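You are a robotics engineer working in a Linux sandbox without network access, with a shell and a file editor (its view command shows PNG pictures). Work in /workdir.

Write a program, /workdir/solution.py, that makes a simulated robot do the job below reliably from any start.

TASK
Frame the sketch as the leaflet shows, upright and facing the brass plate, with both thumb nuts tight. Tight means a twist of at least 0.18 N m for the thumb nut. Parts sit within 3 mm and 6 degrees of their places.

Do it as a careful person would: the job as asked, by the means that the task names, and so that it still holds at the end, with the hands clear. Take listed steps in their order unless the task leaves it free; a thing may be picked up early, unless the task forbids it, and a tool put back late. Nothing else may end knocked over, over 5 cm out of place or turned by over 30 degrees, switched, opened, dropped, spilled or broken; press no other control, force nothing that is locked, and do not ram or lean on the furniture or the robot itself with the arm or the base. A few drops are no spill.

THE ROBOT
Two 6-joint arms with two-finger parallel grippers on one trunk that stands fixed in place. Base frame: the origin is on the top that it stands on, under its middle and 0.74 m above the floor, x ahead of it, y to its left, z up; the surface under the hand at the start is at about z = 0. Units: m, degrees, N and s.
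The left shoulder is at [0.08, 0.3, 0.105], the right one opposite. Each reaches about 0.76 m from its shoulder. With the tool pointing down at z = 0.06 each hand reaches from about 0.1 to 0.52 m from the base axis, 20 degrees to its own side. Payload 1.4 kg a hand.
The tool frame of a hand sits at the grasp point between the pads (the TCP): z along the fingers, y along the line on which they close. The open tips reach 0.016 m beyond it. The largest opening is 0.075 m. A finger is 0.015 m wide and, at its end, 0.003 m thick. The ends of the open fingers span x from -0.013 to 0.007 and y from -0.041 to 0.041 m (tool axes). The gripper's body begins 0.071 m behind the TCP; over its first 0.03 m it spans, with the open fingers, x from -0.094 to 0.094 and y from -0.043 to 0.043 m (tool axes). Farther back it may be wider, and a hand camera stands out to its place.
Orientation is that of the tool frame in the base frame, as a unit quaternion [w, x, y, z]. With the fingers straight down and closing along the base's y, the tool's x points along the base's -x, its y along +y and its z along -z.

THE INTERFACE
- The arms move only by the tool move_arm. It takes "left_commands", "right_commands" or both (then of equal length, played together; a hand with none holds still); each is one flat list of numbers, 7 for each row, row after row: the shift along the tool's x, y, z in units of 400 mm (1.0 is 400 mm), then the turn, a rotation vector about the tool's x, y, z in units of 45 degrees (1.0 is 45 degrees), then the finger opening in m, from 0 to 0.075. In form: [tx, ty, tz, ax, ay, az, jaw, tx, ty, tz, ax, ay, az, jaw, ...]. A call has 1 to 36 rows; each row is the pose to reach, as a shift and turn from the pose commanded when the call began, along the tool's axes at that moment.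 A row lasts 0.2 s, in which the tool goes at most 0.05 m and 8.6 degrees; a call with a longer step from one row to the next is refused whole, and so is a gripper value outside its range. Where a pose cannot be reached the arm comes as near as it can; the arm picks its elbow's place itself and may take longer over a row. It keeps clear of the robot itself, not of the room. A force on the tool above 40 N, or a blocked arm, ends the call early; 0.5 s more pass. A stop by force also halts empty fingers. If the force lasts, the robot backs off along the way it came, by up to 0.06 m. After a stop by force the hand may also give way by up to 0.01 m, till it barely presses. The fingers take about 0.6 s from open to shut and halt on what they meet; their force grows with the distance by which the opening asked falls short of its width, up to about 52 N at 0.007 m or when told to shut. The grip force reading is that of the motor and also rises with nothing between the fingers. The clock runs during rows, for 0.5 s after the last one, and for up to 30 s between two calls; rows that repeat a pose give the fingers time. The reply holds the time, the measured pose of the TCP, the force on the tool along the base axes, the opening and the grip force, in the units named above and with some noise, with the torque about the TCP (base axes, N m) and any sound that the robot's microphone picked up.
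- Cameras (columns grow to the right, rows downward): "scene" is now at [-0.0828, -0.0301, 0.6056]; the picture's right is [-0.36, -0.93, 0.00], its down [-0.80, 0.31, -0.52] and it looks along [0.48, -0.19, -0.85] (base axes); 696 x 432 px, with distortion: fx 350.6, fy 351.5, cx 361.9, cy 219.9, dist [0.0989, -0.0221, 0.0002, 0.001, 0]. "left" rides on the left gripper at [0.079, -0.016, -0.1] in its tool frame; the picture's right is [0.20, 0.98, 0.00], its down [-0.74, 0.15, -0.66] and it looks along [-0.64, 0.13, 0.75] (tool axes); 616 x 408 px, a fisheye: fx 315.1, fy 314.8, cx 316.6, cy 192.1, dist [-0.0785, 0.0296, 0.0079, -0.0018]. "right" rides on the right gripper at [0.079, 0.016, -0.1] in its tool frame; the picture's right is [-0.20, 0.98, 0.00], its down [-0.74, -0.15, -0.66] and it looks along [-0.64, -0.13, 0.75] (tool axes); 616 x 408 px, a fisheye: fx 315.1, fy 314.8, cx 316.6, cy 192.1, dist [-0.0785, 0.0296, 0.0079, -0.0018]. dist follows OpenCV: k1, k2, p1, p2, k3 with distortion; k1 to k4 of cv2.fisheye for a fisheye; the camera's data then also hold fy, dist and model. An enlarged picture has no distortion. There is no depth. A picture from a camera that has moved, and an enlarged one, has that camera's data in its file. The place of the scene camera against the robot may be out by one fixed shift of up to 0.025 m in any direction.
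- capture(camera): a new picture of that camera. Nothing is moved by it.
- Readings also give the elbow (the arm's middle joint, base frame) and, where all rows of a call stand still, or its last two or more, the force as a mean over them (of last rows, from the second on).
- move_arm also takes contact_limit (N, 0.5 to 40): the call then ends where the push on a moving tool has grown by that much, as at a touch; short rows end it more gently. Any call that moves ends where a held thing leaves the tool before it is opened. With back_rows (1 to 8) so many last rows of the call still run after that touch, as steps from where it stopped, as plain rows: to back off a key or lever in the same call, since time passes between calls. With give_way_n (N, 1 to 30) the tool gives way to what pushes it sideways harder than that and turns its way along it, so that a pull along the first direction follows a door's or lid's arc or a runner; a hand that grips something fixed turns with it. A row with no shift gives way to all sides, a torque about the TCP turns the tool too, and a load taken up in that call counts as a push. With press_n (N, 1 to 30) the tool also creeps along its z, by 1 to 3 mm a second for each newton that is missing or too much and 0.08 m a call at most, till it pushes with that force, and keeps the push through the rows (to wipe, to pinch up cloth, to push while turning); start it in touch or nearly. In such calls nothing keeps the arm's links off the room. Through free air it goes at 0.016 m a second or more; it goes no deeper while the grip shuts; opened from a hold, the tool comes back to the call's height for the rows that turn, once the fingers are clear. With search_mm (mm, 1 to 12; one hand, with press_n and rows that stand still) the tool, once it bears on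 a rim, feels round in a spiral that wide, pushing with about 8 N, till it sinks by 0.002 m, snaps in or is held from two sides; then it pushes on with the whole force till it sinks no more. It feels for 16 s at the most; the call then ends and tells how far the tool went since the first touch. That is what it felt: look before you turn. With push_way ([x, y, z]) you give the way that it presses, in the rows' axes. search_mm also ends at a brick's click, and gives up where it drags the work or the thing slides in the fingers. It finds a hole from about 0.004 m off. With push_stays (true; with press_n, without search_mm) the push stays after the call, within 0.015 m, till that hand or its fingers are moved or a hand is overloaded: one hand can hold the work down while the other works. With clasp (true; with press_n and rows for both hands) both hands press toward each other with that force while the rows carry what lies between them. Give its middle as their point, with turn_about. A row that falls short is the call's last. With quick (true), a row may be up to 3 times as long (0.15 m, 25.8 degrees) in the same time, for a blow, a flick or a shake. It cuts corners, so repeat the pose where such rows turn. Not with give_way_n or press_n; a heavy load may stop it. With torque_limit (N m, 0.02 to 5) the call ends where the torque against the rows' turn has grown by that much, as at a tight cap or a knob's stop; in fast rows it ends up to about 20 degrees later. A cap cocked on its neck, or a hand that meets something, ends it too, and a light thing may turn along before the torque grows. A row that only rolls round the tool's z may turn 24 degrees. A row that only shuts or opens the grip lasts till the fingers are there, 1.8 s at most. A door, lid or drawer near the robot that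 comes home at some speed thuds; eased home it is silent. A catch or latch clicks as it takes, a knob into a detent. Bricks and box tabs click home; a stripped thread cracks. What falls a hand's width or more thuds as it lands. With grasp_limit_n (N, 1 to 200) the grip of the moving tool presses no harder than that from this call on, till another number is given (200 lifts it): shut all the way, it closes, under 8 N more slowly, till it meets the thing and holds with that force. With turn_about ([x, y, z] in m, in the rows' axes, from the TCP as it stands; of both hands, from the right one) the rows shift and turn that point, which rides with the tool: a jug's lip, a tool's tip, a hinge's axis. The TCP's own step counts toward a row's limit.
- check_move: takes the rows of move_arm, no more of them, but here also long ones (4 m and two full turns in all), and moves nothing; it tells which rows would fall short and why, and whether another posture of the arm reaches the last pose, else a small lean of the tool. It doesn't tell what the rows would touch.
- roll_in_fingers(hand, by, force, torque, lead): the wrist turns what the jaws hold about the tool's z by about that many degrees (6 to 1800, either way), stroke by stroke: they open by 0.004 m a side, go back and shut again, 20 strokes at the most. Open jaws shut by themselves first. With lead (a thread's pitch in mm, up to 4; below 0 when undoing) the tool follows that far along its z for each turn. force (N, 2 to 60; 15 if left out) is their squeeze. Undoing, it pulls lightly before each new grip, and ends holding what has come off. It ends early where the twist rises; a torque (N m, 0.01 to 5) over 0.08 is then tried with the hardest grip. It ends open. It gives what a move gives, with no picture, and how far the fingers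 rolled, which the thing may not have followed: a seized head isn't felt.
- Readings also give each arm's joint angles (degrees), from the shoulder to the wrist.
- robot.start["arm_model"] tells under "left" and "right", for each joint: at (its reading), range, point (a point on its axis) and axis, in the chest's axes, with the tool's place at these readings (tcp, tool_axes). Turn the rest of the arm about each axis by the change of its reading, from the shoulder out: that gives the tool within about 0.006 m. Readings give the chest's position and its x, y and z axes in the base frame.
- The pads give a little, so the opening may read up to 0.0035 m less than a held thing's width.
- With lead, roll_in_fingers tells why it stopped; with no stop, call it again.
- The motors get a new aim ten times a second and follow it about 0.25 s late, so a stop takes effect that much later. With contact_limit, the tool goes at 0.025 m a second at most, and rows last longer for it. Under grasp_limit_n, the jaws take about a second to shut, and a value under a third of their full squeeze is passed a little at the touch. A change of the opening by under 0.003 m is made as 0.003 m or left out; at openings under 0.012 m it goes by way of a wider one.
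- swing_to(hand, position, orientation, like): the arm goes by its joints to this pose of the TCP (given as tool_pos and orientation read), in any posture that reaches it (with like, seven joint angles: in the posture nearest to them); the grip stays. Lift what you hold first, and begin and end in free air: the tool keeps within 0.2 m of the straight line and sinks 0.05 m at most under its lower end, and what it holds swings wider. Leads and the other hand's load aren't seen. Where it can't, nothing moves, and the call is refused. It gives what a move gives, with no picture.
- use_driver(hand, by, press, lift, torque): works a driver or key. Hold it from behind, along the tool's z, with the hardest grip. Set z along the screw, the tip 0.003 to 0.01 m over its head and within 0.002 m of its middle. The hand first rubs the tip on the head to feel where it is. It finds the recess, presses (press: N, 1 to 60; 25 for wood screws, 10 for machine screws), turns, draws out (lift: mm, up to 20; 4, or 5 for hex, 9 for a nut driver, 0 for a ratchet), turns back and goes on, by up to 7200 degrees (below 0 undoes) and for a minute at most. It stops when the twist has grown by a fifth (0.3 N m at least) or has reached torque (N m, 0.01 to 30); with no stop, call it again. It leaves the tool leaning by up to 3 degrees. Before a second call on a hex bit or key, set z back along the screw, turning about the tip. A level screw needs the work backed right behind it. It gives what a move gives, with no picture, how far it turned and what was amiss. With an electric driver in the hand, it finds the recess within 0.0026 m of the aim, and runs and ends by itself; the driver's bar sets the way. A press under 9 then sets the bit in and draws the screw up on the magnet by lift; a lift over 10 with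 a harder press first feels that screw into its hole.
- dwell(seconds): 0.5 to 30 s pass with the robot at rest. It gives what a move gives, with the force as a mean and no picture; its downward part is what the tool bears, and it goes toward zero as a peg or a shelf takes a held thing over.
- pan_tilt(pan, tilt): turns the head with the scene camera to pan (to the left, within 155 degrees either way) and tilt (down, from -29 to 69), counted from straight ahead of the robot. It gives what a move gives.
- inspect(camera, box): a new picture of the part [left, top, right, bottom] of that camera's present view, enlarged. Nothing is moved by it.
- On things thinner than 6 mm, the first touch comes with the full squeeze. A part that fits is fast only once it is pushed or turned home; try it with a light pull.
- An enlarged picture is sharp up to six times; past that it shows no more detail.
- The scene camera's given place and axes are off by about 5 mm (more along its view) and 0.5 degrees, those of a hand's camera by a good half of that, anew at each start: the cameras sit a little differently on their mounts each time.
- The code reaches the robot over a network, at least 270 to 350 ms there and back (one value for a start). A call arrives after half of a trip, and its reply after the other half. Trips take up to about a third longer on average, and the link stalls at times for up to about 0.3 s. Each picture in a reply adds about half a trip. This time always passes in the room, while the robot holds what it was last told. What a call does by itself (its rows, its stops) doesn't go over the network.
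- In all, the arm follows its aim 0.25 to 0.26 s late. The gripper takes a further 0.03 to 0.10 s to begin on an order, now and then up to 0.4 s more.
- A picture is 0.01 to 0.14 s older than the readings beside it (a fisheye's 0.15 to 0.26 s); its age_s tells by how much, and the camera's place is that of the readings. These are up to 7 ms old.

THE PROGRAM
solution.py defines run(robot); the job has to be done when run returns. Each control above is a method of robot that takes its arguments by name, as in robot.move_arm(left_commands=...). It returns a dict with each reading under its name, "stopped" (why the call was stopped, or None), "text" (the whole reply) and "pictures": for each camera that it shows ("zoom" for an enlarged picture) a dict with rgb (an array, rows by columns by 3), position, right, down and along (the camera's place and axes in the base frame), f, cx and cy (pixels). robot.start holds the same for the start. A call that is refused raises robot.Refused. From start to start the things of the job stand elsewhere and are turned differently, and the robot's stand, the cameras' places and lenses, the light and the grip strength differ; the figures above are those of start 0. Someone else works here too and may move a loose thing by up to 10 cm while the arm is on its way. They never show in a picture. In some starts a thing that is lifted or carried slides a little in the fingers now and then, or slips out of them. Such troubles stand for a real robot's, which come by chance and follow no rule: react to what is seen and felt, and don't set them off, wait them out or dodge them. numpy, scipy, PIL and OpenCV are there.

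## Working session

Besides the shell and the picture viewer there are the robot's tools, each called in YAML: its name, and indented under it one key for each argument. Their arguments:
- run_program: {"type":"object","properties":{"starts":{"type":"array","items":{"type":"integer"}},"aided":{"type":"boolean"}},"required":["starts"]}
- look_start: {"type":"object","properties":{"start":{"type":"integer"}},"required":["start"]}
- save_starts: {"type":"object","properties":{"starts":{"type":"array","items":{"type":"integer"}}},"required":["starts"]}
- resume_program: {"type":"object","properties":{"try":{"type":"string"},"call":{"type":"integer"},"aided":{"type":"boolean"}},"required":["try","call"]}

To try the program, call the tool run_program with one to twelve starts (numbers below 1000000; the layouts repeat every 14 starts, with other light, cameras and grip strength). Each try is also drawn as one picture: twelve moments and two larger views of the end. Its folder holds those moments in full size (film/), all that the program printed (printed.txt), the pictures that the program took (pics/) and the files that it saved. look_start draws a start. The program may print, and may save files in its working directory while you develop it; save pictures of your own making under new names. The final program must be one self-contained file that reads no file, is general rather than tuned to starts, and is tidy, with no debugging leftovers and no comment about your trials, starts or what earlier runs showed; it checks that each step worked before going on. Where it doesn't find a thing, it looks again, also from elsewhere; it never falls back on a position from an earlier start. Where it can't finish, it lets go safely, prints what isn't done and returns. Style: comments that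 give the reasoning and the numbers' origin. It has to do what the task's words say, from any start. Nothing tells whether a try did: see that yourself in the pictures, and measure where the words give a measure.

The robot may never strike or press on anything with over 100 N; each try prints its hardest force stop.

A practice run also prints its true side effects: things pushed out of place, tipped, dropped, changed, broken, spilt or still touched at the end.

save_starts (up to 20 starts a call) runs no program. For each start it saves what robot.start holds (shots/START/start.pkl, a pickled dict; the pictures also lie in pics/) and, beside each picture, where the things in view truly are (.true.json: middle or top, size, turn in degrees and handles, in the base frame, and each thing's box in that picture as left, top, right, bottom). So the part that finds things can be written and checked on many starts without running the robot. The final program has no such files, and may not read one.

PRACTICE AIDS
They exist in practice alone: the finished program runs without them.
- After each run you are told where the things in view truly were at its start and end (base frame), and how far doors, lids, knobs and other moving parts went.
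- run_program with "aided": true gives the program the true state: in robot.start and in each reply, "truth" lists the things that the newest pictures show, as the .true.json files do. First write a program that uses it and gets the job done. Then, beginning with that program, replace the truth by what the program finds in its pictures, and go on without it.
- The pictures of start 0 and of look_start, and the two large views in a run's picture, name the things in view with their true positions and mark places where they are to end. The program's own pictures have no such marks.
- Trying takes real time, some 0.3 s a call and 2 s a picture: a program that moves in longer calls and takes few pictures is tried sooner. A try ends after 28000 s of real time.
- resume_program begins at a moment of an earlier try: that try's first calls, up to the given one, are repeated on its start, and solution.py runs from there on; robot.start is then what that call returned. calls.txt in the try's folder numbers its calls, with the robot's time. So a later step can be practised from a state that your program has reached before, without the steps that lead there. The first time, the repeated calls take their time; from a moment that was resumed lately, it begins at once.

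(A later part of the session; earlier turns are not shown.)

```bash
cd /workdir; dev/sm 057 120 22
```

```text
== 057_start138: 23 108 234  [354 754s] RSS
      1 [40 186s] SABOTAGE side [ 274.3 -370.3   83.6] [ 4.5 -0.6 -5.1]
      1 [42 187s] TROUBLE sabotage
      1 [74 285s] SABOTAGE base [ 196.  -152.1   48.4] [  0.3   1.4 -89.4]
      1 [79 293s] TROUBLE the base has slid down in the fingers
      1 [161 405s] SABOTAGE side [ 227.7 -470.8   56.1] [ 0.1 -0.9 49.9]
      1 [163 406s] TROUBLE sabotage
      1 [226 507s] move_arm | stopped in row 15 (right hand): the held thing left the tool; the comm [0.2028, -0.0102, 0.2262] |
      1 [226 507s] TROUBLE stopped in row 15 (right hand): the held thing left the tool; the commanded pose is now the measured 
      3 [250 546s] TROUBLE the fingers missed the side
      1 [354 754s] DONE
== 057_start142: 24 94 295  [419 774s] RSS
      1 [55 203s] move_arm | None [0.1229, 0.0637, 0.0314] | right hand out of reach, approached as far as the arm can: row 10 (
      1 [55 203s] TROUBLE the arm fell short
      1 [146 367s] SABOTAGE side [ 308.9 -168.6  124.3] [-15.4  -3.2 -23.5]
      1 [147 368s] move_arm | None [0.3108, -0.1532, 0.1989] | right joints allow a turn about the tool's z of: [170.0, -70.0] ;
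      1 [148 369s] TROUBLE sabotage
      1 [329 579s] SABOTAGE side [ 189.9 -118.4  172.7] [ 10.9   1.1 119.2]
      1 [331 581s] TROUBLE sabotage
      1 [419 774s] DONE
== 057_start143: 25 76 221  [311 657s] RSS
      1 [48 218s] SABOTAGE base [165.1 -70.7  46.8] [   0.8    0.8 -106.7]
      1 [53 225s] TROUBLE the base has slid down in the fingers
      1 [101 349s] SABOTAGE side [ 269.7 -527.1   44.2] [  -1.1    1.3 -111.5]
      1 [103 350s] TROUBLE sabotage
      1 [238 511s] SABOTAGE side [ 174.4 -482.6   44.6] [-48.  -29.9  96.9]
      1 [240 512s] TROUBLE sabotage
      1 [311 657s] DONE
== 057_start144: 24 70 211  [677 1539s] RS
      1 [43 211s] SABOTAGE base [ 196.8 -165.5   53.7] [ -0.6   0.8 -90.1]
      1 [45 213s] TROUBLE sabotage
      1 [119 350s] SABOTAGE side [ 304.6 -206.8   44.4] [ -3.3   2.7 -14.5]
      1 [121 352s] TROUBLE sabotage
      1 [261 490s] SABOTAGE side [ -21.9 -453.3   65.6] [ -5.3   0.3 -86.6]
      1 [262 491s] move_arm | None [-0.0099, -0.4364, 0.166] | right joints allow a turn about the tool's z of: [130.0, -60.0] ;
      1 [263 492s] move_arm | None [-0.0096, -0.4366, 0.1661] | right joints allow a turn about the tool's z of: [130.0, -60.0] 
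      1 [263 492s] TROUBLE sabotage
      7 [321 706s] TROUBLE the side isn't to be seen
      1 [677 1539s] UNFINISHED too many setbacks
== 057_start145: 24 117 216  [454 940s] RSS
      1 [68 270s] SABOTAGE base [ 246.5 -275.    73.7] [-10.1   2.3 170.6]
      1 [69 270s] move_arm | stopped in row 1 (right hand): the force on the tool passed its limit  [0.3254, -0.2768, 0.1887] | 
      1 [69 270s] TROUBLE stopped in row 1 (right hand): the force on the tool passed its limit at 40 N (the readings are from a
      1 [139 397s] SABOTAGE side [ 303.3 -305.8   44.8] [ 1.5  1.9 62.8]
      1 [141 399s] TROUBLE sabotage
      1 [255 573s] SABOTAGE side [ 342.  -402.2  149.2] [-86.2  -6.1 113.2]
      1 [257 575s] TROUBLE sabotage
      2 [349 771s] TROUBLE the side doesn't go home
      1 [454 940s] DONE
== 057_start146: 25 175 269  [549 1164s] RS
      1 [53 196s] TROUBLE the top rail isn't where it was
      1 [120 327s] SABOTAGE base [ 205.7 -139.9   48.9] [ -0.1   1.3 -89.3]
      1 [146 391s] TROUBLE the base isn't in the fingers as it was
      1 [147 393s] move_arm | stopped in row 17 (right hand): the force on the tool changed by as mu [0.2359, -0.0487, 0.1571] |
      1 [149 394s] move_arm | None [0.2326, -0.0545, 0.1963] | right hand out of reach, approached as far as the arm can: row 9 
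      1 [306 621s] SABOTAGE side [ 206.9 -228.7  151. ] [  -4.2    0.6 -147.8]
      1 [307 622s] move_arm | None [0.2063, -0.2299, 0.2264] | right joints allow a turn about the tool's z of: [110.0, -120.0] 
      1 [308 623s] TROUBLE sabotage
      2 [361 793s] TROUBLE the side isn't to be seen
      1 [549 1164s] DONE
== 057_start147: 23 80 356  [461 801s] RSS
      1 [43 199s] SABOTAGE base [107.9 -98.8  69.5] [ -0.3   3.  -27.3]
      1 [45 201s] TROUBLE sabotage
      1 [153 349s] SABOTAGE side [ 282.4 -111.7  172. ] [-0.3  1.8 46. ]
      1 [154 350s] move_arm | None [0.289, -0.1087, 0.2565] | right joints allow a turn about the tool's z of: [130.0, -120.0] ;
      1 [155 351s] TROUBLE sabotage
      1 [384 666s] SABOTAGE side [ 303.7 -206.8  122.3] [ 42.1 -82.5  45.7]
      1 [385 666s] move_arm | None [0.2832, -0.246, 0.1329] | right joints allow a turn about the tool's z of: [160.0, -80.0] ; 
      1 [386 667s] TROUBLE sabotage
      1 [461 801s] DONE
== 057_start148: 22 79  [335 1169s] RS
      1 [40 187s] SABOTAGE base [177.9 -94.9  46. ] [   0.7    0.3 -141.9]
      1 [51 206s] TROUBLE the base isn't in the fingers as it was
      1 [52 209s] move_arm | stopped in row 20 (right hand): the force on the tool changed by as mu [0.2126, 0.0077, 0.1561] | r
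      1 [95 339s] SABOTAGE side [ 337.9 -129.6  171.9] [-2.   0.1 23.8]
      1 [97 340s] TROUBLE sabotage
      5 [126 453s] TROUBLE the side isn't where it was
      1 [280 1012s] TROUBLE the side can't be put aside
      1 [335 1169s] TROUBLE the side isn't where it was
      1 [335 1169s] UNFINISHED too many setbacks
== 057_start149: 24 126 260  [364 798s] RSS
      1 [62 283s] SABOTAGE base [ 127.  -476.1   67.2] [   5.3    2.9 -160.8]
      1 [64 285s] TROUBLE sabotage
      1 [155 468s] SABOTAGE side [ 293.9 -126.1  222.6] [ 45.9 -28.2  15.7]
      1 [156 468s] move_arm | None [0.2769, -0.181, 0.2696] | right joints allow a turn about the tool's z of: [180.0, -70.0] ; 
      1 [157 469s] TROUBLE sabotage
      1 [275 638s] SABOTAGE side [ 288.  -495.    87.9] [  20.9  -11.9 -110.5]
      1 [276 639s] move_arm | None [0.268, -0.4813, 0.1759] | right joints allow a turn about the tool's z of: [200.0, -40.0] ; 
      1 [277 639s] TROUBLE sabotage
      1 [309 695s] move_arm | stopped in row 7 (right hand): the held thing left the tool; the comma [0.3184, -0.4178, 0.0974] |
      1 [309 695s] TROUBLE stopped in row 7 (right hand): the held thing left the tool; the commanded pose is now the measured o
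      1 [364 798s] DONE
== 057_start150: 25 30 156  [286 559s] RSS
      1 [66 205s] SABOTAGE side [ 297.2 -244.3  162.3] [ 0.8 -0.1 48.1]
      1 [67 206s] move_arm | None [0.2994, -0.2329, 0.2418] | right joints allow a turn about the tool's z of: [170.0, -80.0] ; 
      1 [68 207s] TROUBLE sabotage
      1 [185 406s] SABOTAGE side [ 132.9 -468.    52.6] [  1.    0.2 151.7]
      1 [187 407s] TROUBLE sabotage
      1 [286 559s] DONE
```

```bash
cd /workdir; dev/f 057_start138 226 275 150 | grep -v "see scene" | head -50; echo; dev/f 057_start146 306 440 170 | grep -E "confirm|TROUBLE|plan|STEP" | head -50
```

```text
[226 507s] move_arm | stopped in row 15 (right hand): the held thing left the tool; the comm [0.2028, -0.0102, 0.2262] | right joints allow a turn abo
[226 507s] TROUBLE stopped in row 15 (right hand): the held thing left the tool; the commanded pose is now the measured one
[229 511s] seated [None, True] [-0.1 -0.  -0.9] [ 0.2  0.2 -0.1]
[233 515s]    WIDER scene side ['q0.50 n97', 'q0.54 n98']
[234 516s] CHECKPOINT s2
[234 516s] STEP second side
[238 523s]    WIDER scene side ['q0.53 n97', 'q0.52 n100']
[240 525s] asked side 1 1 2.490959394276996
[240 530s] plan inf [ 0.  0. 82.] [  -0. -124.   -0.] (np.float64(7.243240328340261), '[ 6.6 -0.  86.5] [-158.9    0.    84.5]', '[ 253.5 -526.6    0.
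[246 541s]    see right side True n198 q0.77 s6 c1.00 [ 1.9 -3.2  0.1] [-0.2  0.1  0.6]
[248 543s] down [-0.7 -0.2  1.3] [ 0.2 -0.2 -0.1]
[249 545s]    see right side True n181 q0.89 s2 c1.00 [-0.1 -0.7 -0.3] [ 0. -0. -0.]
[250 546s] width 0.0417 57.6
[250 546s] TROUBLE the fingers missed the side
[257 554s]    WIDER scene thumb nut ['q0.60 n130', 'q0.83 n129']
[261 559s]    see right base True n214 q0.81 s0 c0.85 [ 0.9 -0.2 -0.3] [-0.1 -0.  -0.1]
[261 559s]    see right rack True n243 q0.89 s2 c0.71 [-0.2 -0.3 -1.1] [-0.2  0.1 -0.1]
[261 559s]    see right top rail True n77 q0.92 s0 c1.00 [ 0.  -0.  -0.2] [-0.  0. -0.]
[263 561s]    see right base True n288 q0.81 s5 c0.92 [-1.4 -1.5  0.5] [0.  0.1 0.3]
[263 562s]    see right rack True n277 q0.88 s0 c0.93 [-0. -0. -0.] [-0.  0.  0.]
[265 564s]    see right base True n336 q0.86 s1 c0.40 [0.2 0.5 0.4] [ 0.1 -0.  -0. ]
[265 564s]    see right rack True n276 q0.81 s0 c0.86 [-0.1  0.   0.2] [ 0.  -0.   0.1]
[267 566s]    see right base True n286 q0.78 s1 c0.61 [-0.4 -0.6  0.2] [-0.   0.   0.1]
[267 566s]    see right rack True n292 q0.79 s0 c0.51 [-0.  -0.  -0.2] [-0.  0. -0.]
[270 569s]    see right base True n165 q0.88 s0 c0.89 [ 0.2  0.1 -0.1] [-0.  -0.  -0.1]
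[270 570s]    see right rack True n220 q0.80 s0 c0.16 [-0.  -0.  -0.1] [-0.  0. -0.]
[270 570s]    see right top rail True n184 q0.86 s0 c1.00 [ 0.1 -0.1 -0.1] [-0.  0. -0.]
[271 575s]   confirm scene side True [ 276. -436.    0.] [ 0.  0. 72.] rests 3 e488/q0.59/s1/c0.88 e347/q0.54/s0/c0.95 e290/q0.66/s3/c1.00 e283/q0.52/
[272 576s] asked side 1 1 2.49366256754313
[272 579s] plan inf [ 0.  0. 82.] [  -0. -124.   -0.] (np.float64(7.809428795338477), '[ 7.1 -0.  85.6] [-153.5    0.    94. ]', '[ 253.9 -526.9    0.
[274 583s]    see right side True n248 q0.72 s4 c1.00 [ 2.1 -0.9  0.5] [-0.3  0.1  0.3]
[275 585s] down [-1.3 -0.7  0.6] [ 0.2  0.  -0. ]

[308 623s] TROUBLE sabotage
[329 666s]   confirm scene side False [ 128. -228.    0.] [ 0.  0. 90.] rests 1 e-144/q0.28/s0/c0.89 e-166/q0.25/s2/c0.92 e-171/q0.25/s2/c0.98 e-177/q0.24/s3/c1.00
[330 679s]   confirm scene side False [ 128. -228.    0.] [ 0.  0. 90.] rests 1 e-128/q0.29/s3/c0.85 e-136/q0.27/s1/c0.93 e-137/q0.29/s0/c0.89 e-158/q0.26/s2/c0.98
[333 692s]   confirm right side False [ 128. -228.    0.] [ 0.  0. 90.] rests 1 e123/q0.46/s5/c0.98 e80/q0.43/s4/c1.00 e22/q0.41/s5/c1.00 e6/q0.40/s9/c1.00
[334 700s]   confirm scene side False [ 156. -240.    0.] [ 0.  0. 90.] rests 1 e-61/q0.33/s15/c0.90 e-91/q0.30/s11/c0.95 e-92/q0.27/s21/c0.94 e-99/q0.26/s2/c0.83
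[336 714s]   confirm right side False [ 156. -240.    0.] [ 0.  0. 90.] rests 1 e-162/q0.31/s41/c0.85 e-238/q0.29/s33/c0.93 e-245/q0.29/s37/c0.97 e-271/q0.28/s36/c0.84
[337 718s]   confirm scene side False [ 132. -236.    0.] [  0.   0. 174.] rests 3 e-74/q0.32/s8/c0.74 e-106/q0.30/s6/c0.65 e-119/q0.28/s4/c0.70 e-176/q0.33/s4/c0.70
[337 718s]   confirm scene side False [ 480. -356.    0.] [ 0.  0. 84.] rests 3 
[339 723s]   confirm right side False [ 480. -356.    0.] [ 0.  0. 84.] rests 3 e560/q0.69/s24/c0.54 e543/q0.68/s4/c0.62 e452/q0.64/s18/c0.59 e195/q0.44/s3/c0.87
[353 747s]   confirm scene side False [ 132. -228.    0.] [ 0.  0. 90.] rests 1 e-134/q0.29/s1/c0.93 e-136/q0.29/s2/c0.90 e-157/q0.27/s1/c0.97 e-173/q0.24/s1/c0.90
[354 753s]   confirm scene side False [ 132. -228.    0.] [ 0.  0. 90.] rests 1 e-130/q0.29/s0/c0.92 e-139/q0.28/s2/c0.89 e-168/q0.26/s2/c0.97 e-172/q0.25/s0/c0.92
[356 765s]   confirm right side False [ 132. -228.    0.] [ 0.  0. 90.] rests 1 e105/q0.45/s9/c1.00 e65/q0.43/s9/c1.00 e61/q0.43/s8/c0.93 e-23/q0.39/s7/c1.00
[357 771s]   confirm scene side False [ 136. -236.    0.] [  0.   0. 162.] rests 3 e-57/q0.33/s11/c0.93 e-84/q0.30/s16/c0.97 e-96/q0.30/s7/c0.72 e-130/q0.28/s9/c0.92
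[358 776s]   confirm scene side False [ 160. -240.    0.] [0. 0. 0.] rests 1 e65/q0.60/s7/c1.00 e62/q0.59/s3/c1.00 e36/q0.50/s3/c0.95 e28/q0.48/s2/c1.00
[360 786s]   confirm right side False [ 160. -240.    0.] [0. 0. 0.] rests 1 e-261/q0.28/s37/c0.79 e-277/q0.28/s32/c0.77 e-294/q0.27/s32/c0.83 e-299/q0.27/s35/c0.91
[361 793s]   confirm scene side False [ 104. -216.    0.] [ 0.  0. 90.] rests 1 e-73/q0.33/s8/c0.85 e-79/q0.33/s16/c0.85 e-117/q0.28/s13/c0.92 e-121/q0.29/s7/c0.82
[361 793s] TROUBLE the side isn't to be seen
[382 824s]   confirm scene side False [ 128. -228.    0.] [ 0.  0. 90.] rests 1 e-137/q0.28/s2/c0.89 e-142/q0.28/s3/c0.85 e-147/q0.28/s0/c0.91 e-180/q0.26/s3/c0.95
[383 832s]   confirm scene side False [ 128. -228.    0.] [ 0.  0. 90.] rests 1 e-139/q0.27/s1/c0.93 e-145/q0.28/s3/c0.85 e-148/q0.26/s2/c0.97 e-158/q0.27/s0/c0.92
[386 843s]   confirm right side False [ 128. -228.    0.] [ 0.  0. 90.] rests 1 e159/q0.48/s3/c0.97 e69/q0.43/s3/c1.00 e58/q0.43/s8/c1.00 e-11/q0.39/s8/c1.00
[387 847s]   confirm scene side False [ 136. -236.    0.] [  0.   0. 174.] rests 3 e-57/q0.35/s15/c0.70 e-112/q0.35/s3/c0.70 e-139/q0.27/s0/c0.72 e-144/q0.27/s1/c0.68
[388 852s]   confirm scene side False [ 160. -236.    0.] [ 0.  0. 90.] rests 1 e-72/q0.32/s18/c0.94 e-80/q0.30/s14/c0.91 e-98/q0.30/s10/c0.90 e-108/q0.29/s11/c0.90
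[390 862s]   confirm right side False [ 160. -236.    0.] [ 0.  0. 90.] rests 1 e-190/q0.29/s35/c0.78 e-268/q0.25/s19/c0.80 e-285/q0.25/s31/c0.80 e-320/q0.26/s23/c0.84
[390 862s]   confirm scene side False [ 480. -356.    0.] [ 0.  0. 84.] rests 3 
[392 868s]   confirm right side False [ 480. -356.    0.] [ 0.  0. 84.] rests 3 e614/q0.73/s27/c0.54 e602/q0.71/s4/c0.62 e532/q0.68/s23/c0.54 e327/q0.47/s2/c0.85
[406 890s]   confirm scene side False [ 132. -228.    0.] [ 0.  0. 90.] rests 1 e-132/q0.26/s0/c0.97 e-155/q0.27/s1/c0.91 e-160/q0.27/s2/c0.92 e-162/q0.26/s2/c0.93
[407 897s]   confirm scene side False [ 132. -228.    0.] [ 0.  0. 90.] rests 1 e-139/q0.29/s1/c0.92 e-155/q0.27/s4/c0.92 e-157/q0.27/s4/c0.97 e-160/q0.27/s2/c0.97
[409 905s]   confirm right side False [ 132. -228.    0.] [ 0.  0. 90.] rests 1 e-62/q0.37/s3/c0.99 e-99/q0.36/s3/c1.00 e-175/q0.35/s2/c0.98 e-198/q0.29/s7/c0.98
[410 909s]   confirm scene side False [ 140. -236.    0.] [  0.   0. 174.] rests 3 e-31/q0.37/s11/c0.90 e-50/q0.35/s18/c0.94 e-77/q0.32/s14/c0.84 e-127/q0.33/s6/c0.78
[412 913s]   confirm right side False [ 140. -236.    0.] [  0.   0. 174.] rests 3 e-122/q0.32/s11/c0.85 e-147/q0.31/s16/c0.78 e-151/q0.32/s2/c0.88 e-162/q0.32/s2/c0.83
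[413 918s]   confirm scene side False [ 160. -240.    0.] [0. 0. 0.] rests 1 e5/q0.41/s19/c0.74 e-18/q0.37/s11/c0.94 e-19/q0.37/s20/c0.81 e-19/q0.37/s11/c0.94
[415 929s]   confirm right side False [ 160. -240.    0.] [0. 0. 0.] rests 1 e-181/q0.31/s37/c0.90 e-230/q0.28/s35/c0.91 e-280/q0.27/s35/c0.79 e-328/q0.25/s32/c0.82
[416 935s]   confirm scene side False [ 104. -216.    0.] [ 0.  0. 90.] rests 1 e-85/q0.32/s8/c0.83 e-121/q0.28/s7/c0.82 e-123/q0.29/s9/c0.83 e-125/q0.28/s16/c0.83
[416 935s] TROUBLE the side isn't to be seen
[437 962s]   confirm scene side False [ 148. -228.    0.] [ 0.  0. 90.] rests 1 e64/q0.46/s26/c1.00 e20/q0.41/s19/c1.00 e-0/q0.40/s18/c1.00 e-9/q0.40/s12/c1.00
[438 970s]   confirm scene side False [ 148. -228.    0.] [ 0.  0. 90.] rests 1 e24/q0.42/s27/c1.00 e24/q0.41/s18/c1.00 e2/q0.40/s17/c1.00 e-27/q0.38/s15/c1.00
```

```bash
cd /workdir; dev/f 057_start145 300 400 150 | grep -E "pressed|lowered|TROUBLE|plan|dipped|width|down|seated" | head -50
```

```text
[301 659s] width 0.0237 50.8
[311 681s] plan 0.48613083768401416 [ 0.  0. 82.] [-174.7    0.    43.5] None
[314 687s] down [0.3 0.1 0.4] [0.  0.1 0.2]
[316 689s] width 0.0352 50.8
[328 718s] dipped [-0.25 -0.41 -7.6 ] [-0.2 -0.4 -7.7] [ 1.4 -1.4  0.3]
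[331 725s] lowered to 70.0 [-0.9  0.4 -0. ] [-0.1  0.2 -0.3]
[333 730s] lowered to 15.0 [ 0.  -0.4 -1.9] [0.2 0.1 0.2]
[335 735s] lowered to -2.0 [-0.2 -0.1  5.8] [0.1 0.3 0.1]
[337 738s] pressed [-0.4 -0.3  4.4] [ 0.1  0.3 -0.1]
[339 745s] lowered to -2.0 [-0.9 -0.5  6.3] [-0.3  0.7  0.3]
[341 748s] pressed [-0.5 -0.5  4.3] [-0.3  0.2  0.2]
[343 756s] lowered to -2.0 [-1.7 -0.6  6.3] [-0.2  0.8  0.4]
[345 760s] pressed [-0.4 -0.5  4.5] [-0.2 -0.   0.4]
[347 767s] lowered to -2.0 [-1.9 -0.8  6.2] [-0.3  0.7  0.2]
[349 771s] pressed [-0.1 -0.6  4.4] [-0.3 -0.5  0.2]
[349 771s] TROUBLE the side doesn't go home
[366 795s] plan 0.9119872092630865 [ 0.  0. 82.] [-171.7    0.    54.1] None
[369 798s] down [-0.4  0.4  0.5] [ 0.3  0.1 -0.1]
[371 800s] width 0.0352 50.6
[382 820s] dipped [-0.58 -0.06 -7.98] [-0.6 -0.1 -8.1] [ 1.5 -1.6  0.2]
[385 826s] lowered to 70.0 [ 0.6 -0.8 -1.1] [-0.1 -0.2 -0.2]
[387 829s] lowered to 15.0 [ 0.6 -0.4 -0.5] [-0.1 -0.1 -0.1]
[389 833s] lowered to -2.0 [-0.1 -0.7  5.6] [-0.2 -0.  -0. ]
[391 835s] pressed [-0.4 -0.6  4.4] [-0.1  0.  -0. ]
[393 841s] lowered to -2.0 [-0.6 -1.1  6.5] [-0.4  0.6  0.2]
[395 844s] pressed [-0.4 -0.7  4.5] [-0.3  0.3  0.1]
[397 850s] lowered to -2.0 [-1.9 -0.   6.4] [-0.2  0.6  0.2]
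[399 853s] pressed [-0.4 -0.7  4.6] [-0.3 -0.2  0.4]
```

```bash
cd /workdir; dev/f 057_start145 400 454 150 | grep -E "pressed|lowered|TROUBLE|plan|dipped|width|down|seated" | head -30; dev/v 057_start145 3 520 0336 0337 0340 0341 0390 0391; cp /tmp/a.png /tmp/b.png;  dev/f 057_start146 440 480 170 | grep -E "confirm|TROUBLE|plan|STEP|width" | head; dev/v 057_start146 3 520 0329 0333 0339 0386 0412 044
```

```text
[401 859s] lowered to -2.0 [-1.  -1.   6.3] [-0.3  0.4  0.4]
[403 862s] pressed [-0.2 -1.   4.5] [-0.3 -0.2  0.4]
[403 862s] TROUBLE the side doesn't go home
[420 882s] plan 1.9996929343533578 [ 4.6 -0.  88.6] [-171.7    0.    54.1] None
[423 885s] down [0.8 0.5 1.2] [-0.1  0.1 -0. ]
[425 888s] width 0.0352 50.7
[437 912s] dipped [-0.51 -0.33 -8.23] [-0.5 -0.3 -8.3] [ 1.5 -1.6 -0.3]
[440 917s] lowered to 70.0 [ 0.1  0.1 -0.1] [ 0.1 -0.  -0.1]
[442 921s] lowered to 15.0 [ 0.3  0.3 -0.2] [ 0.3 -0.2  0. ]
[444 924s] lowered to -2.0 [-0.9  0.2  4.5] [-0.1  0.4  0.2]
[446 927s] pressed [-1.5 -0.1  2.9] [-0.1  0.4  0.1]
[448 933s] lowered to -2.0 [-1.2 -0.2  2.2] [-0.3  0.3  0.1]
[450 936s] pressed [-1.6 -0.   0.4] [-0.3  0.3 -0.1]
[454 940s] seated [True, True] [-0.5 -0.4 -0.3] [-0.1 -0.4  0.4]
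12
[441 981s]   confirm right side False [ 148. -228.    0.] [ 0.  0. 90.] rests 1 e-425/q0.23/s12/c0.81 e-462/q0.21/s13/c0.82 e-505/q0.17/s25/c0.78 e-520/q0.14/s12/c0.80
[442 989s]   confirm scene side False [ 176. -240.    0.] [0. 0. 0.] rests 1 e-90/q0.29/s41/c0.90 e-150/q0.27/s31/c0.82 e-167/q0.22/s40/c0.98 e-171/q0.22/s39/c0.97
[444 998s]   confirm right side False [ 176. -240.    0.] [0. 0. 0.] rests 1 e-246/q0.27/s45/c0.80 e-311/q0.24/s19/c0.68 e-446/q0.20/s32/c0.87 e-458/q0.21/s14/c0.62
[445 1002s]   confirm scene side False [ 144. -236.    0.] [  0.   0. 174.] rests 3 e-150/q0.23/s38/c0.78 e-232/q0.20/s26/c0.83 e-264/q0.16/s28/c0.74 e-332/q0.19/s22/c0.6
[447 1005s]   confirm right side False [ 144. -236.    0.] [  0.   0. 174.] rests 3 e-240/q0.23/s30/c0.73 e-376/q0.16/s28/c0.76 e-431/q0.14/s19/c0.78 e-432/q0.13/s21/c0.7
[448 1013s]   confirm scene side False [ 120. -216.    0.] [ 0.  0. 90.] rests 1 e25/q0.41/s11/c1.00 e23/q0.41/s10/c1.00 e21/q0.42/s11/c0.95 e20/q0.42/s10/c0.95
[450 1020s]   confirm right side False [ 120. -216.    0.] [ 0.  0. 90.] rests 1 e-142/q0.34/s21/c0.94 e-150/q0.32/s4/c0.93 e-171/q0.33/s17/c0.95 e-204/q0.29/s6/c0.90
[464 1036s]   confirm scene side True [ 148. -208.    0.] [  0.   0. 132.] rests 3 e1242/q0.91/s0/c1.00 e1239/q0.91/s0/c1.00 e449/q0.82/s0/c1.00 e441/q0.81/s0/c1.00
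[470 1038s] plan inf [ 0.  0. 82.] [  -0. -124.   -0.] (np.float64(26.28090877880974), '[-6.   0.  87.2] [  0. 131.   0.]', '[ 288.4 -295.7    0. ] [  0.   0. -30.]')
[476 1045s] width 0.0352 50.4
11
```

View /tmp/b.png

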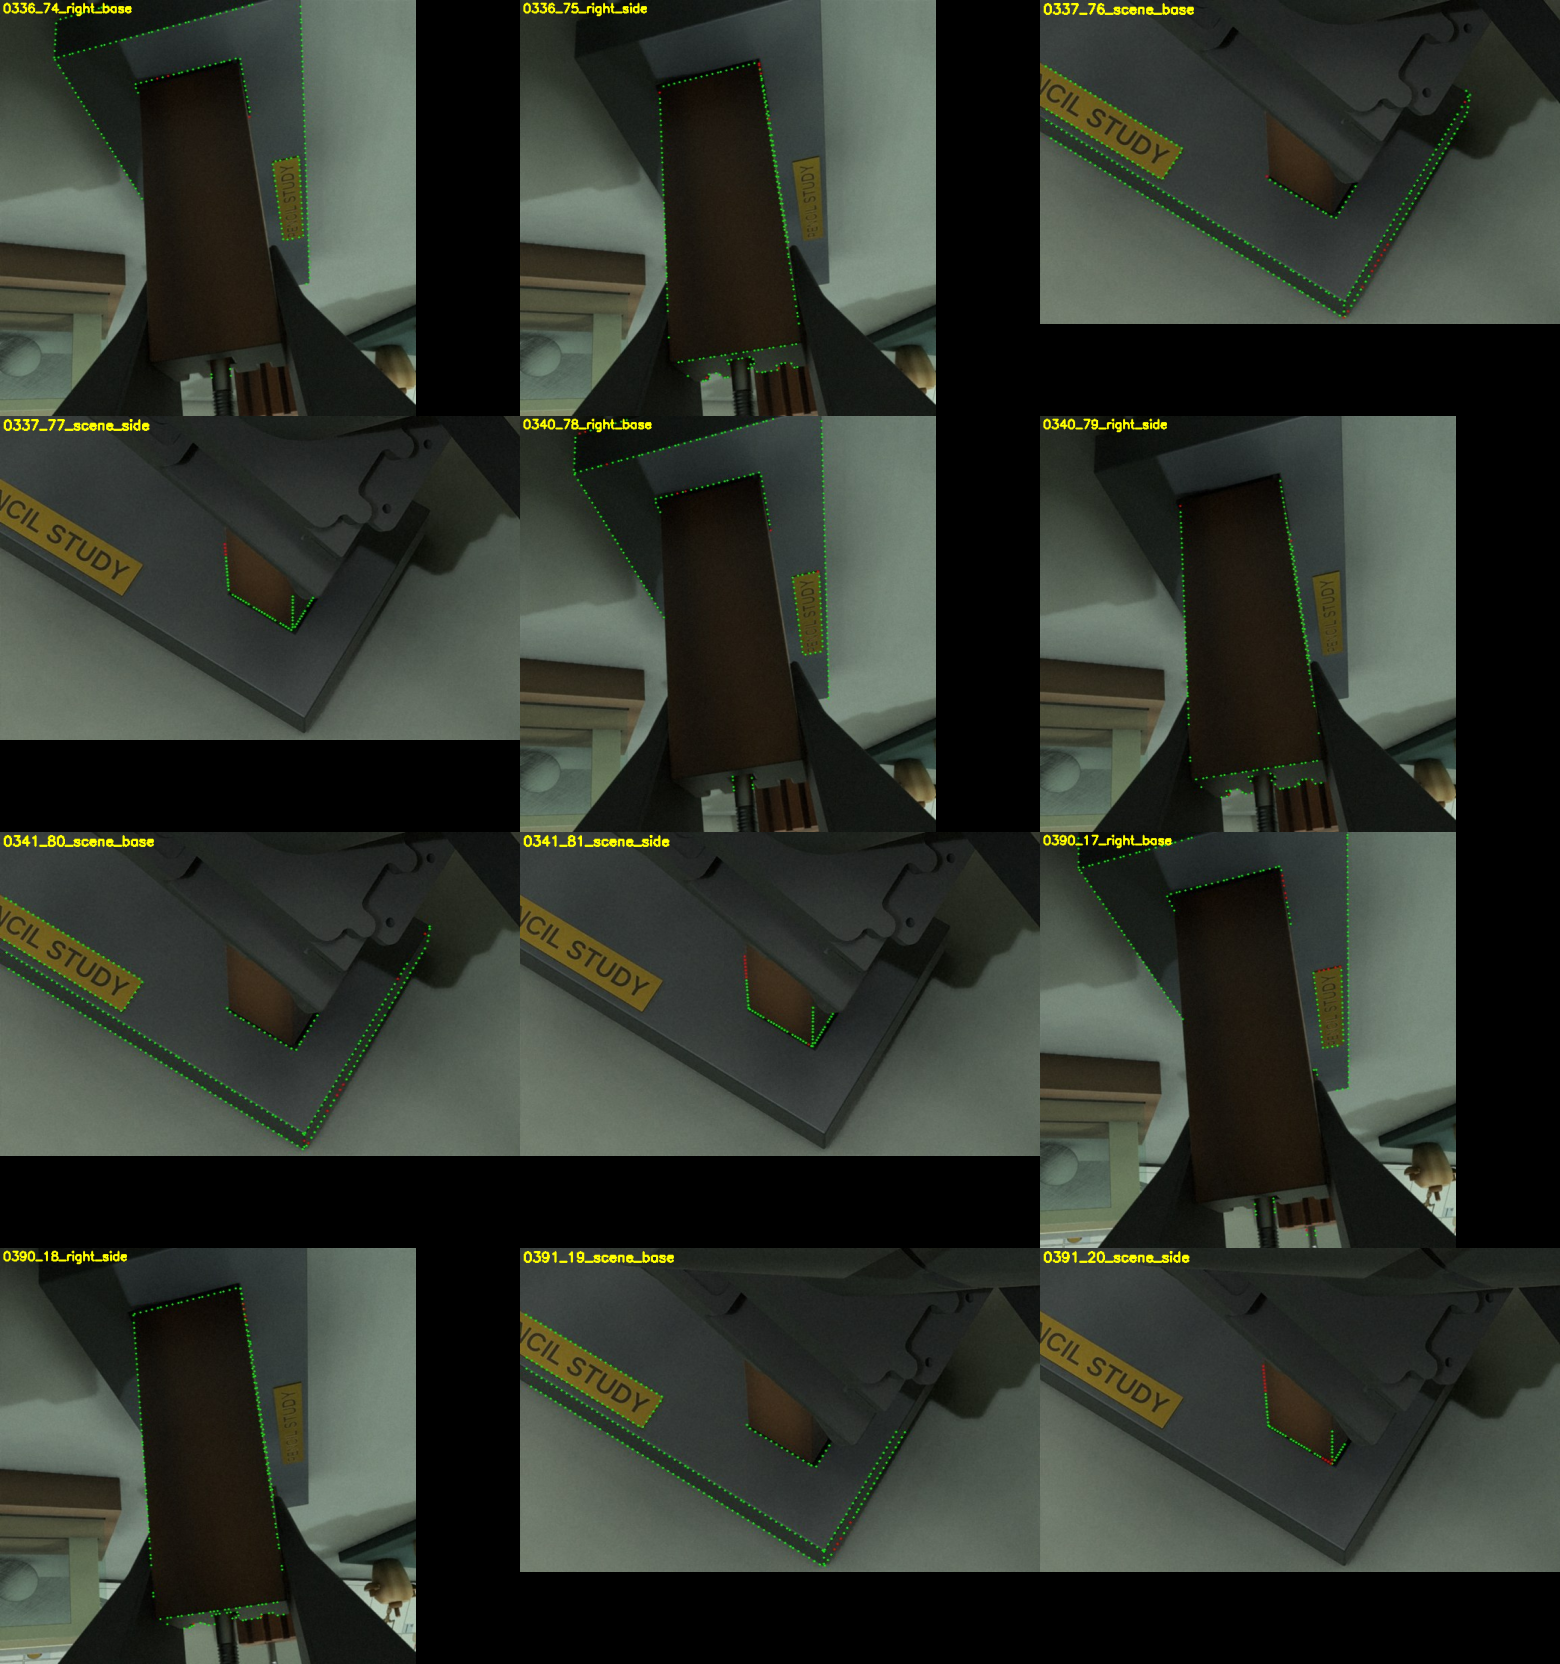

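View /tmp/a.png

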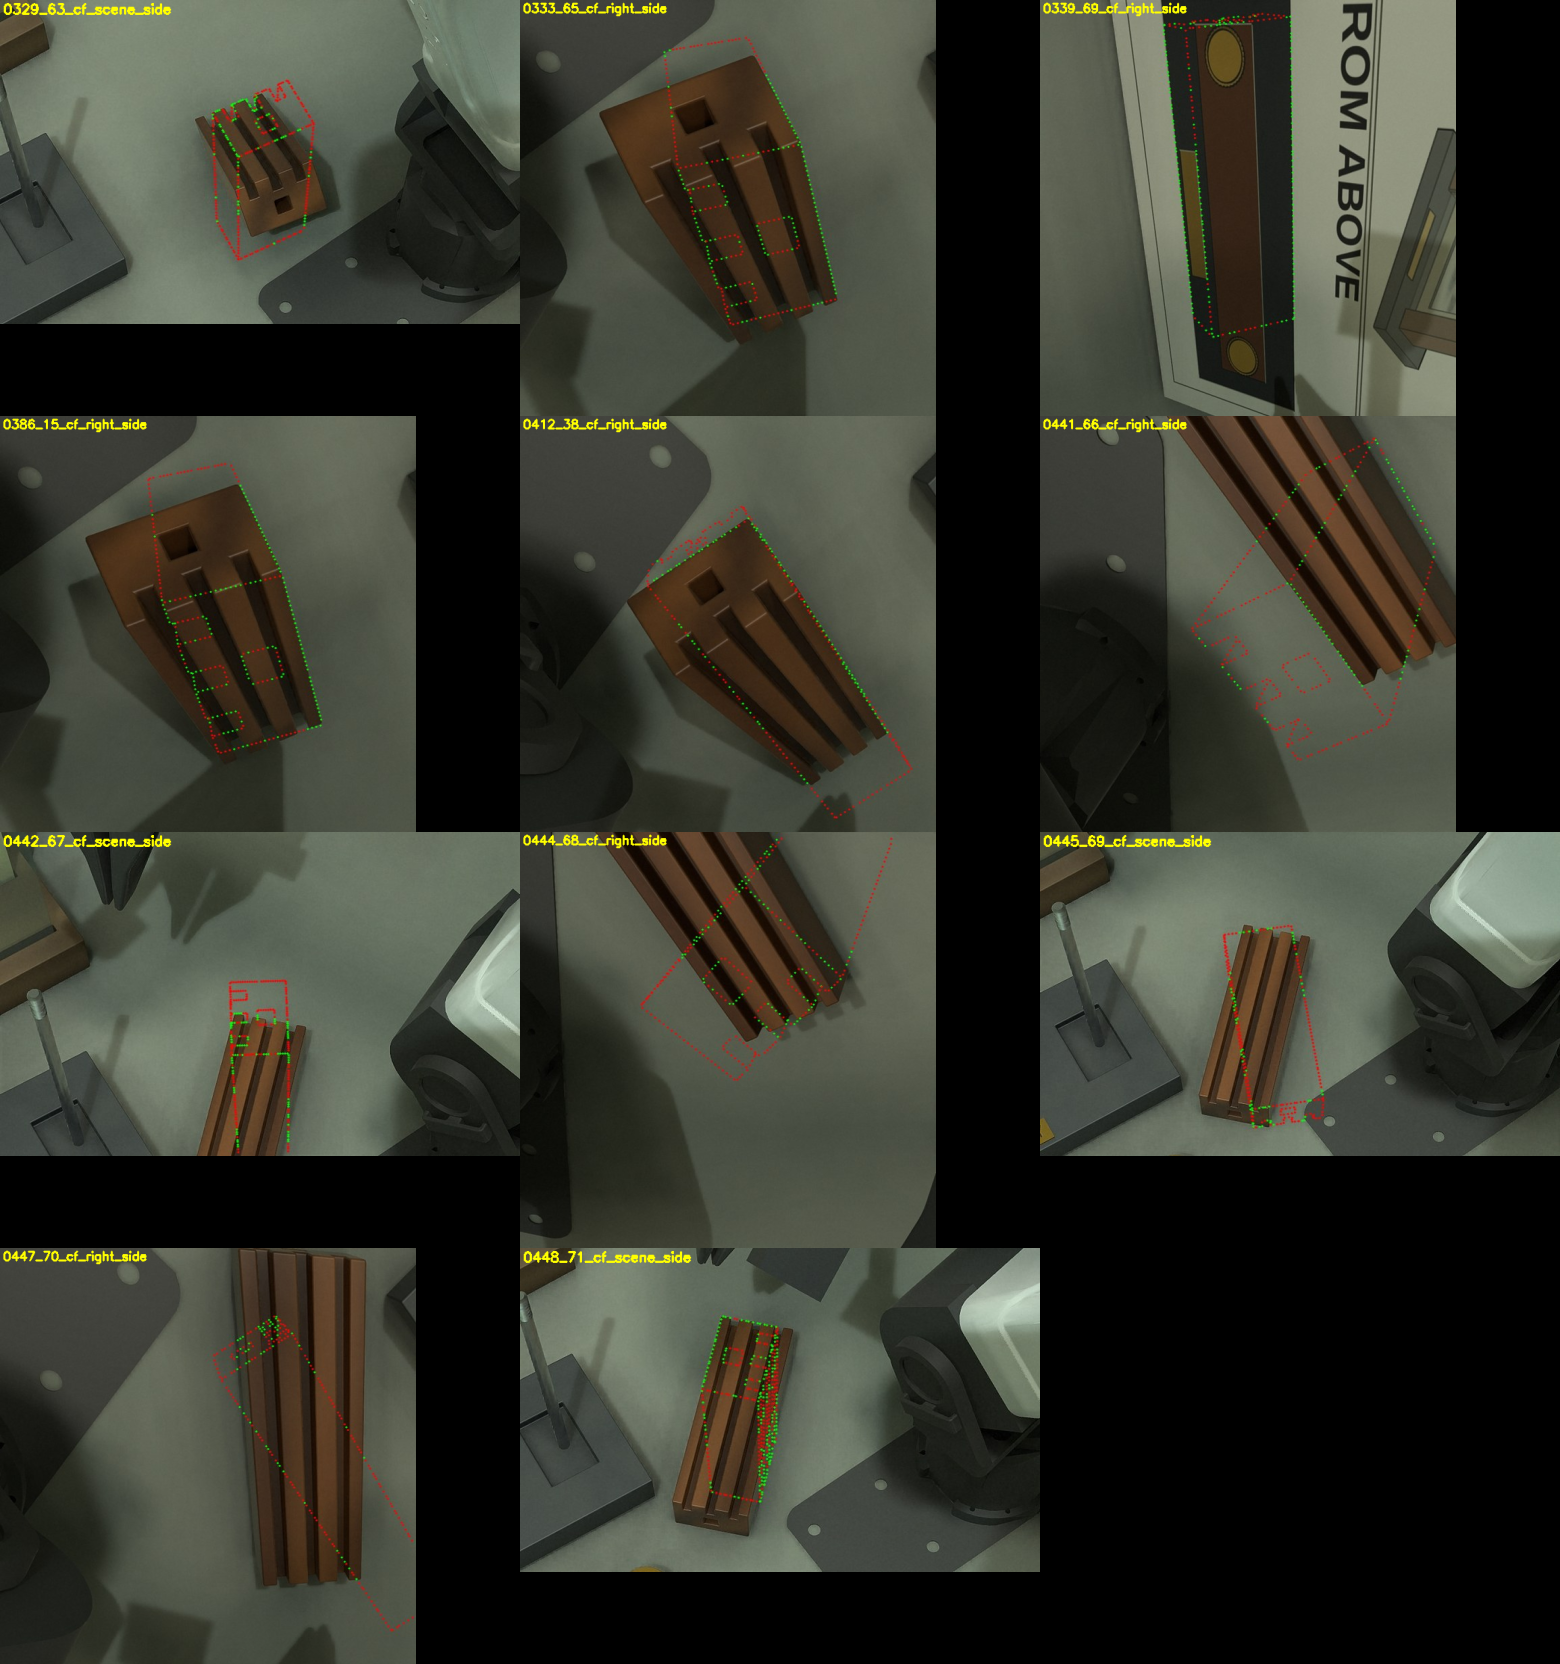

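```bash
cd /workdir; dev/f 057_start138 276 330 170 | grep -E "confirm|TROUBLE|plan|STEP|width" | head -20; dev/v 057_start138 3 420 0246 0249 0275 0276 0271_*cf
```

```text
[277 588s] width 0.0414 58.2
[277 588s] TROUBLE the fingers missed the side
[298 623s]   confirm scene side True [ 272. -436.    0.] [ 0.  0. 72.] rests 3 e340/q0.53/s1/c0.95 e331/q0.54/s3/c1.00 e285/q0.66/s2/c0.87 e282/q0.66/s2/c0.99
[299 627s] plan inf [ 0.  0. 82.] [  -0. -124.   -0.] (np.float64(8.31893772761121), '[ 7.1 -0.  85.6] [-153.5    0.    94. ]', '[ 254.1 -527.1    0. ] [  0.   0. 162.]')
[304 636s] width 0.0228 57.6
[304 636s] TROUBLE the fingers missed the side
[326 668s]   confirm scene side True [ 264. -436.    0.] [ 0.  0. 72.] rests 3 e687/q0.67/s0/c1.00 e571/q0.89/s0/c1.00 e266/q0.50/s0/c1.00 e253/q0.50/s1/c1.00
[328 674s] plan 6.05044074684741 [ 0.  0. 82.] [-88.7  88.7  54.3] (np.float64(6.203760172768652), '[-0.  -6.6 86.5] [-93.5  93.5  49.7]', '[ 254.1 -527.     0. ] [  -0. 
4
```

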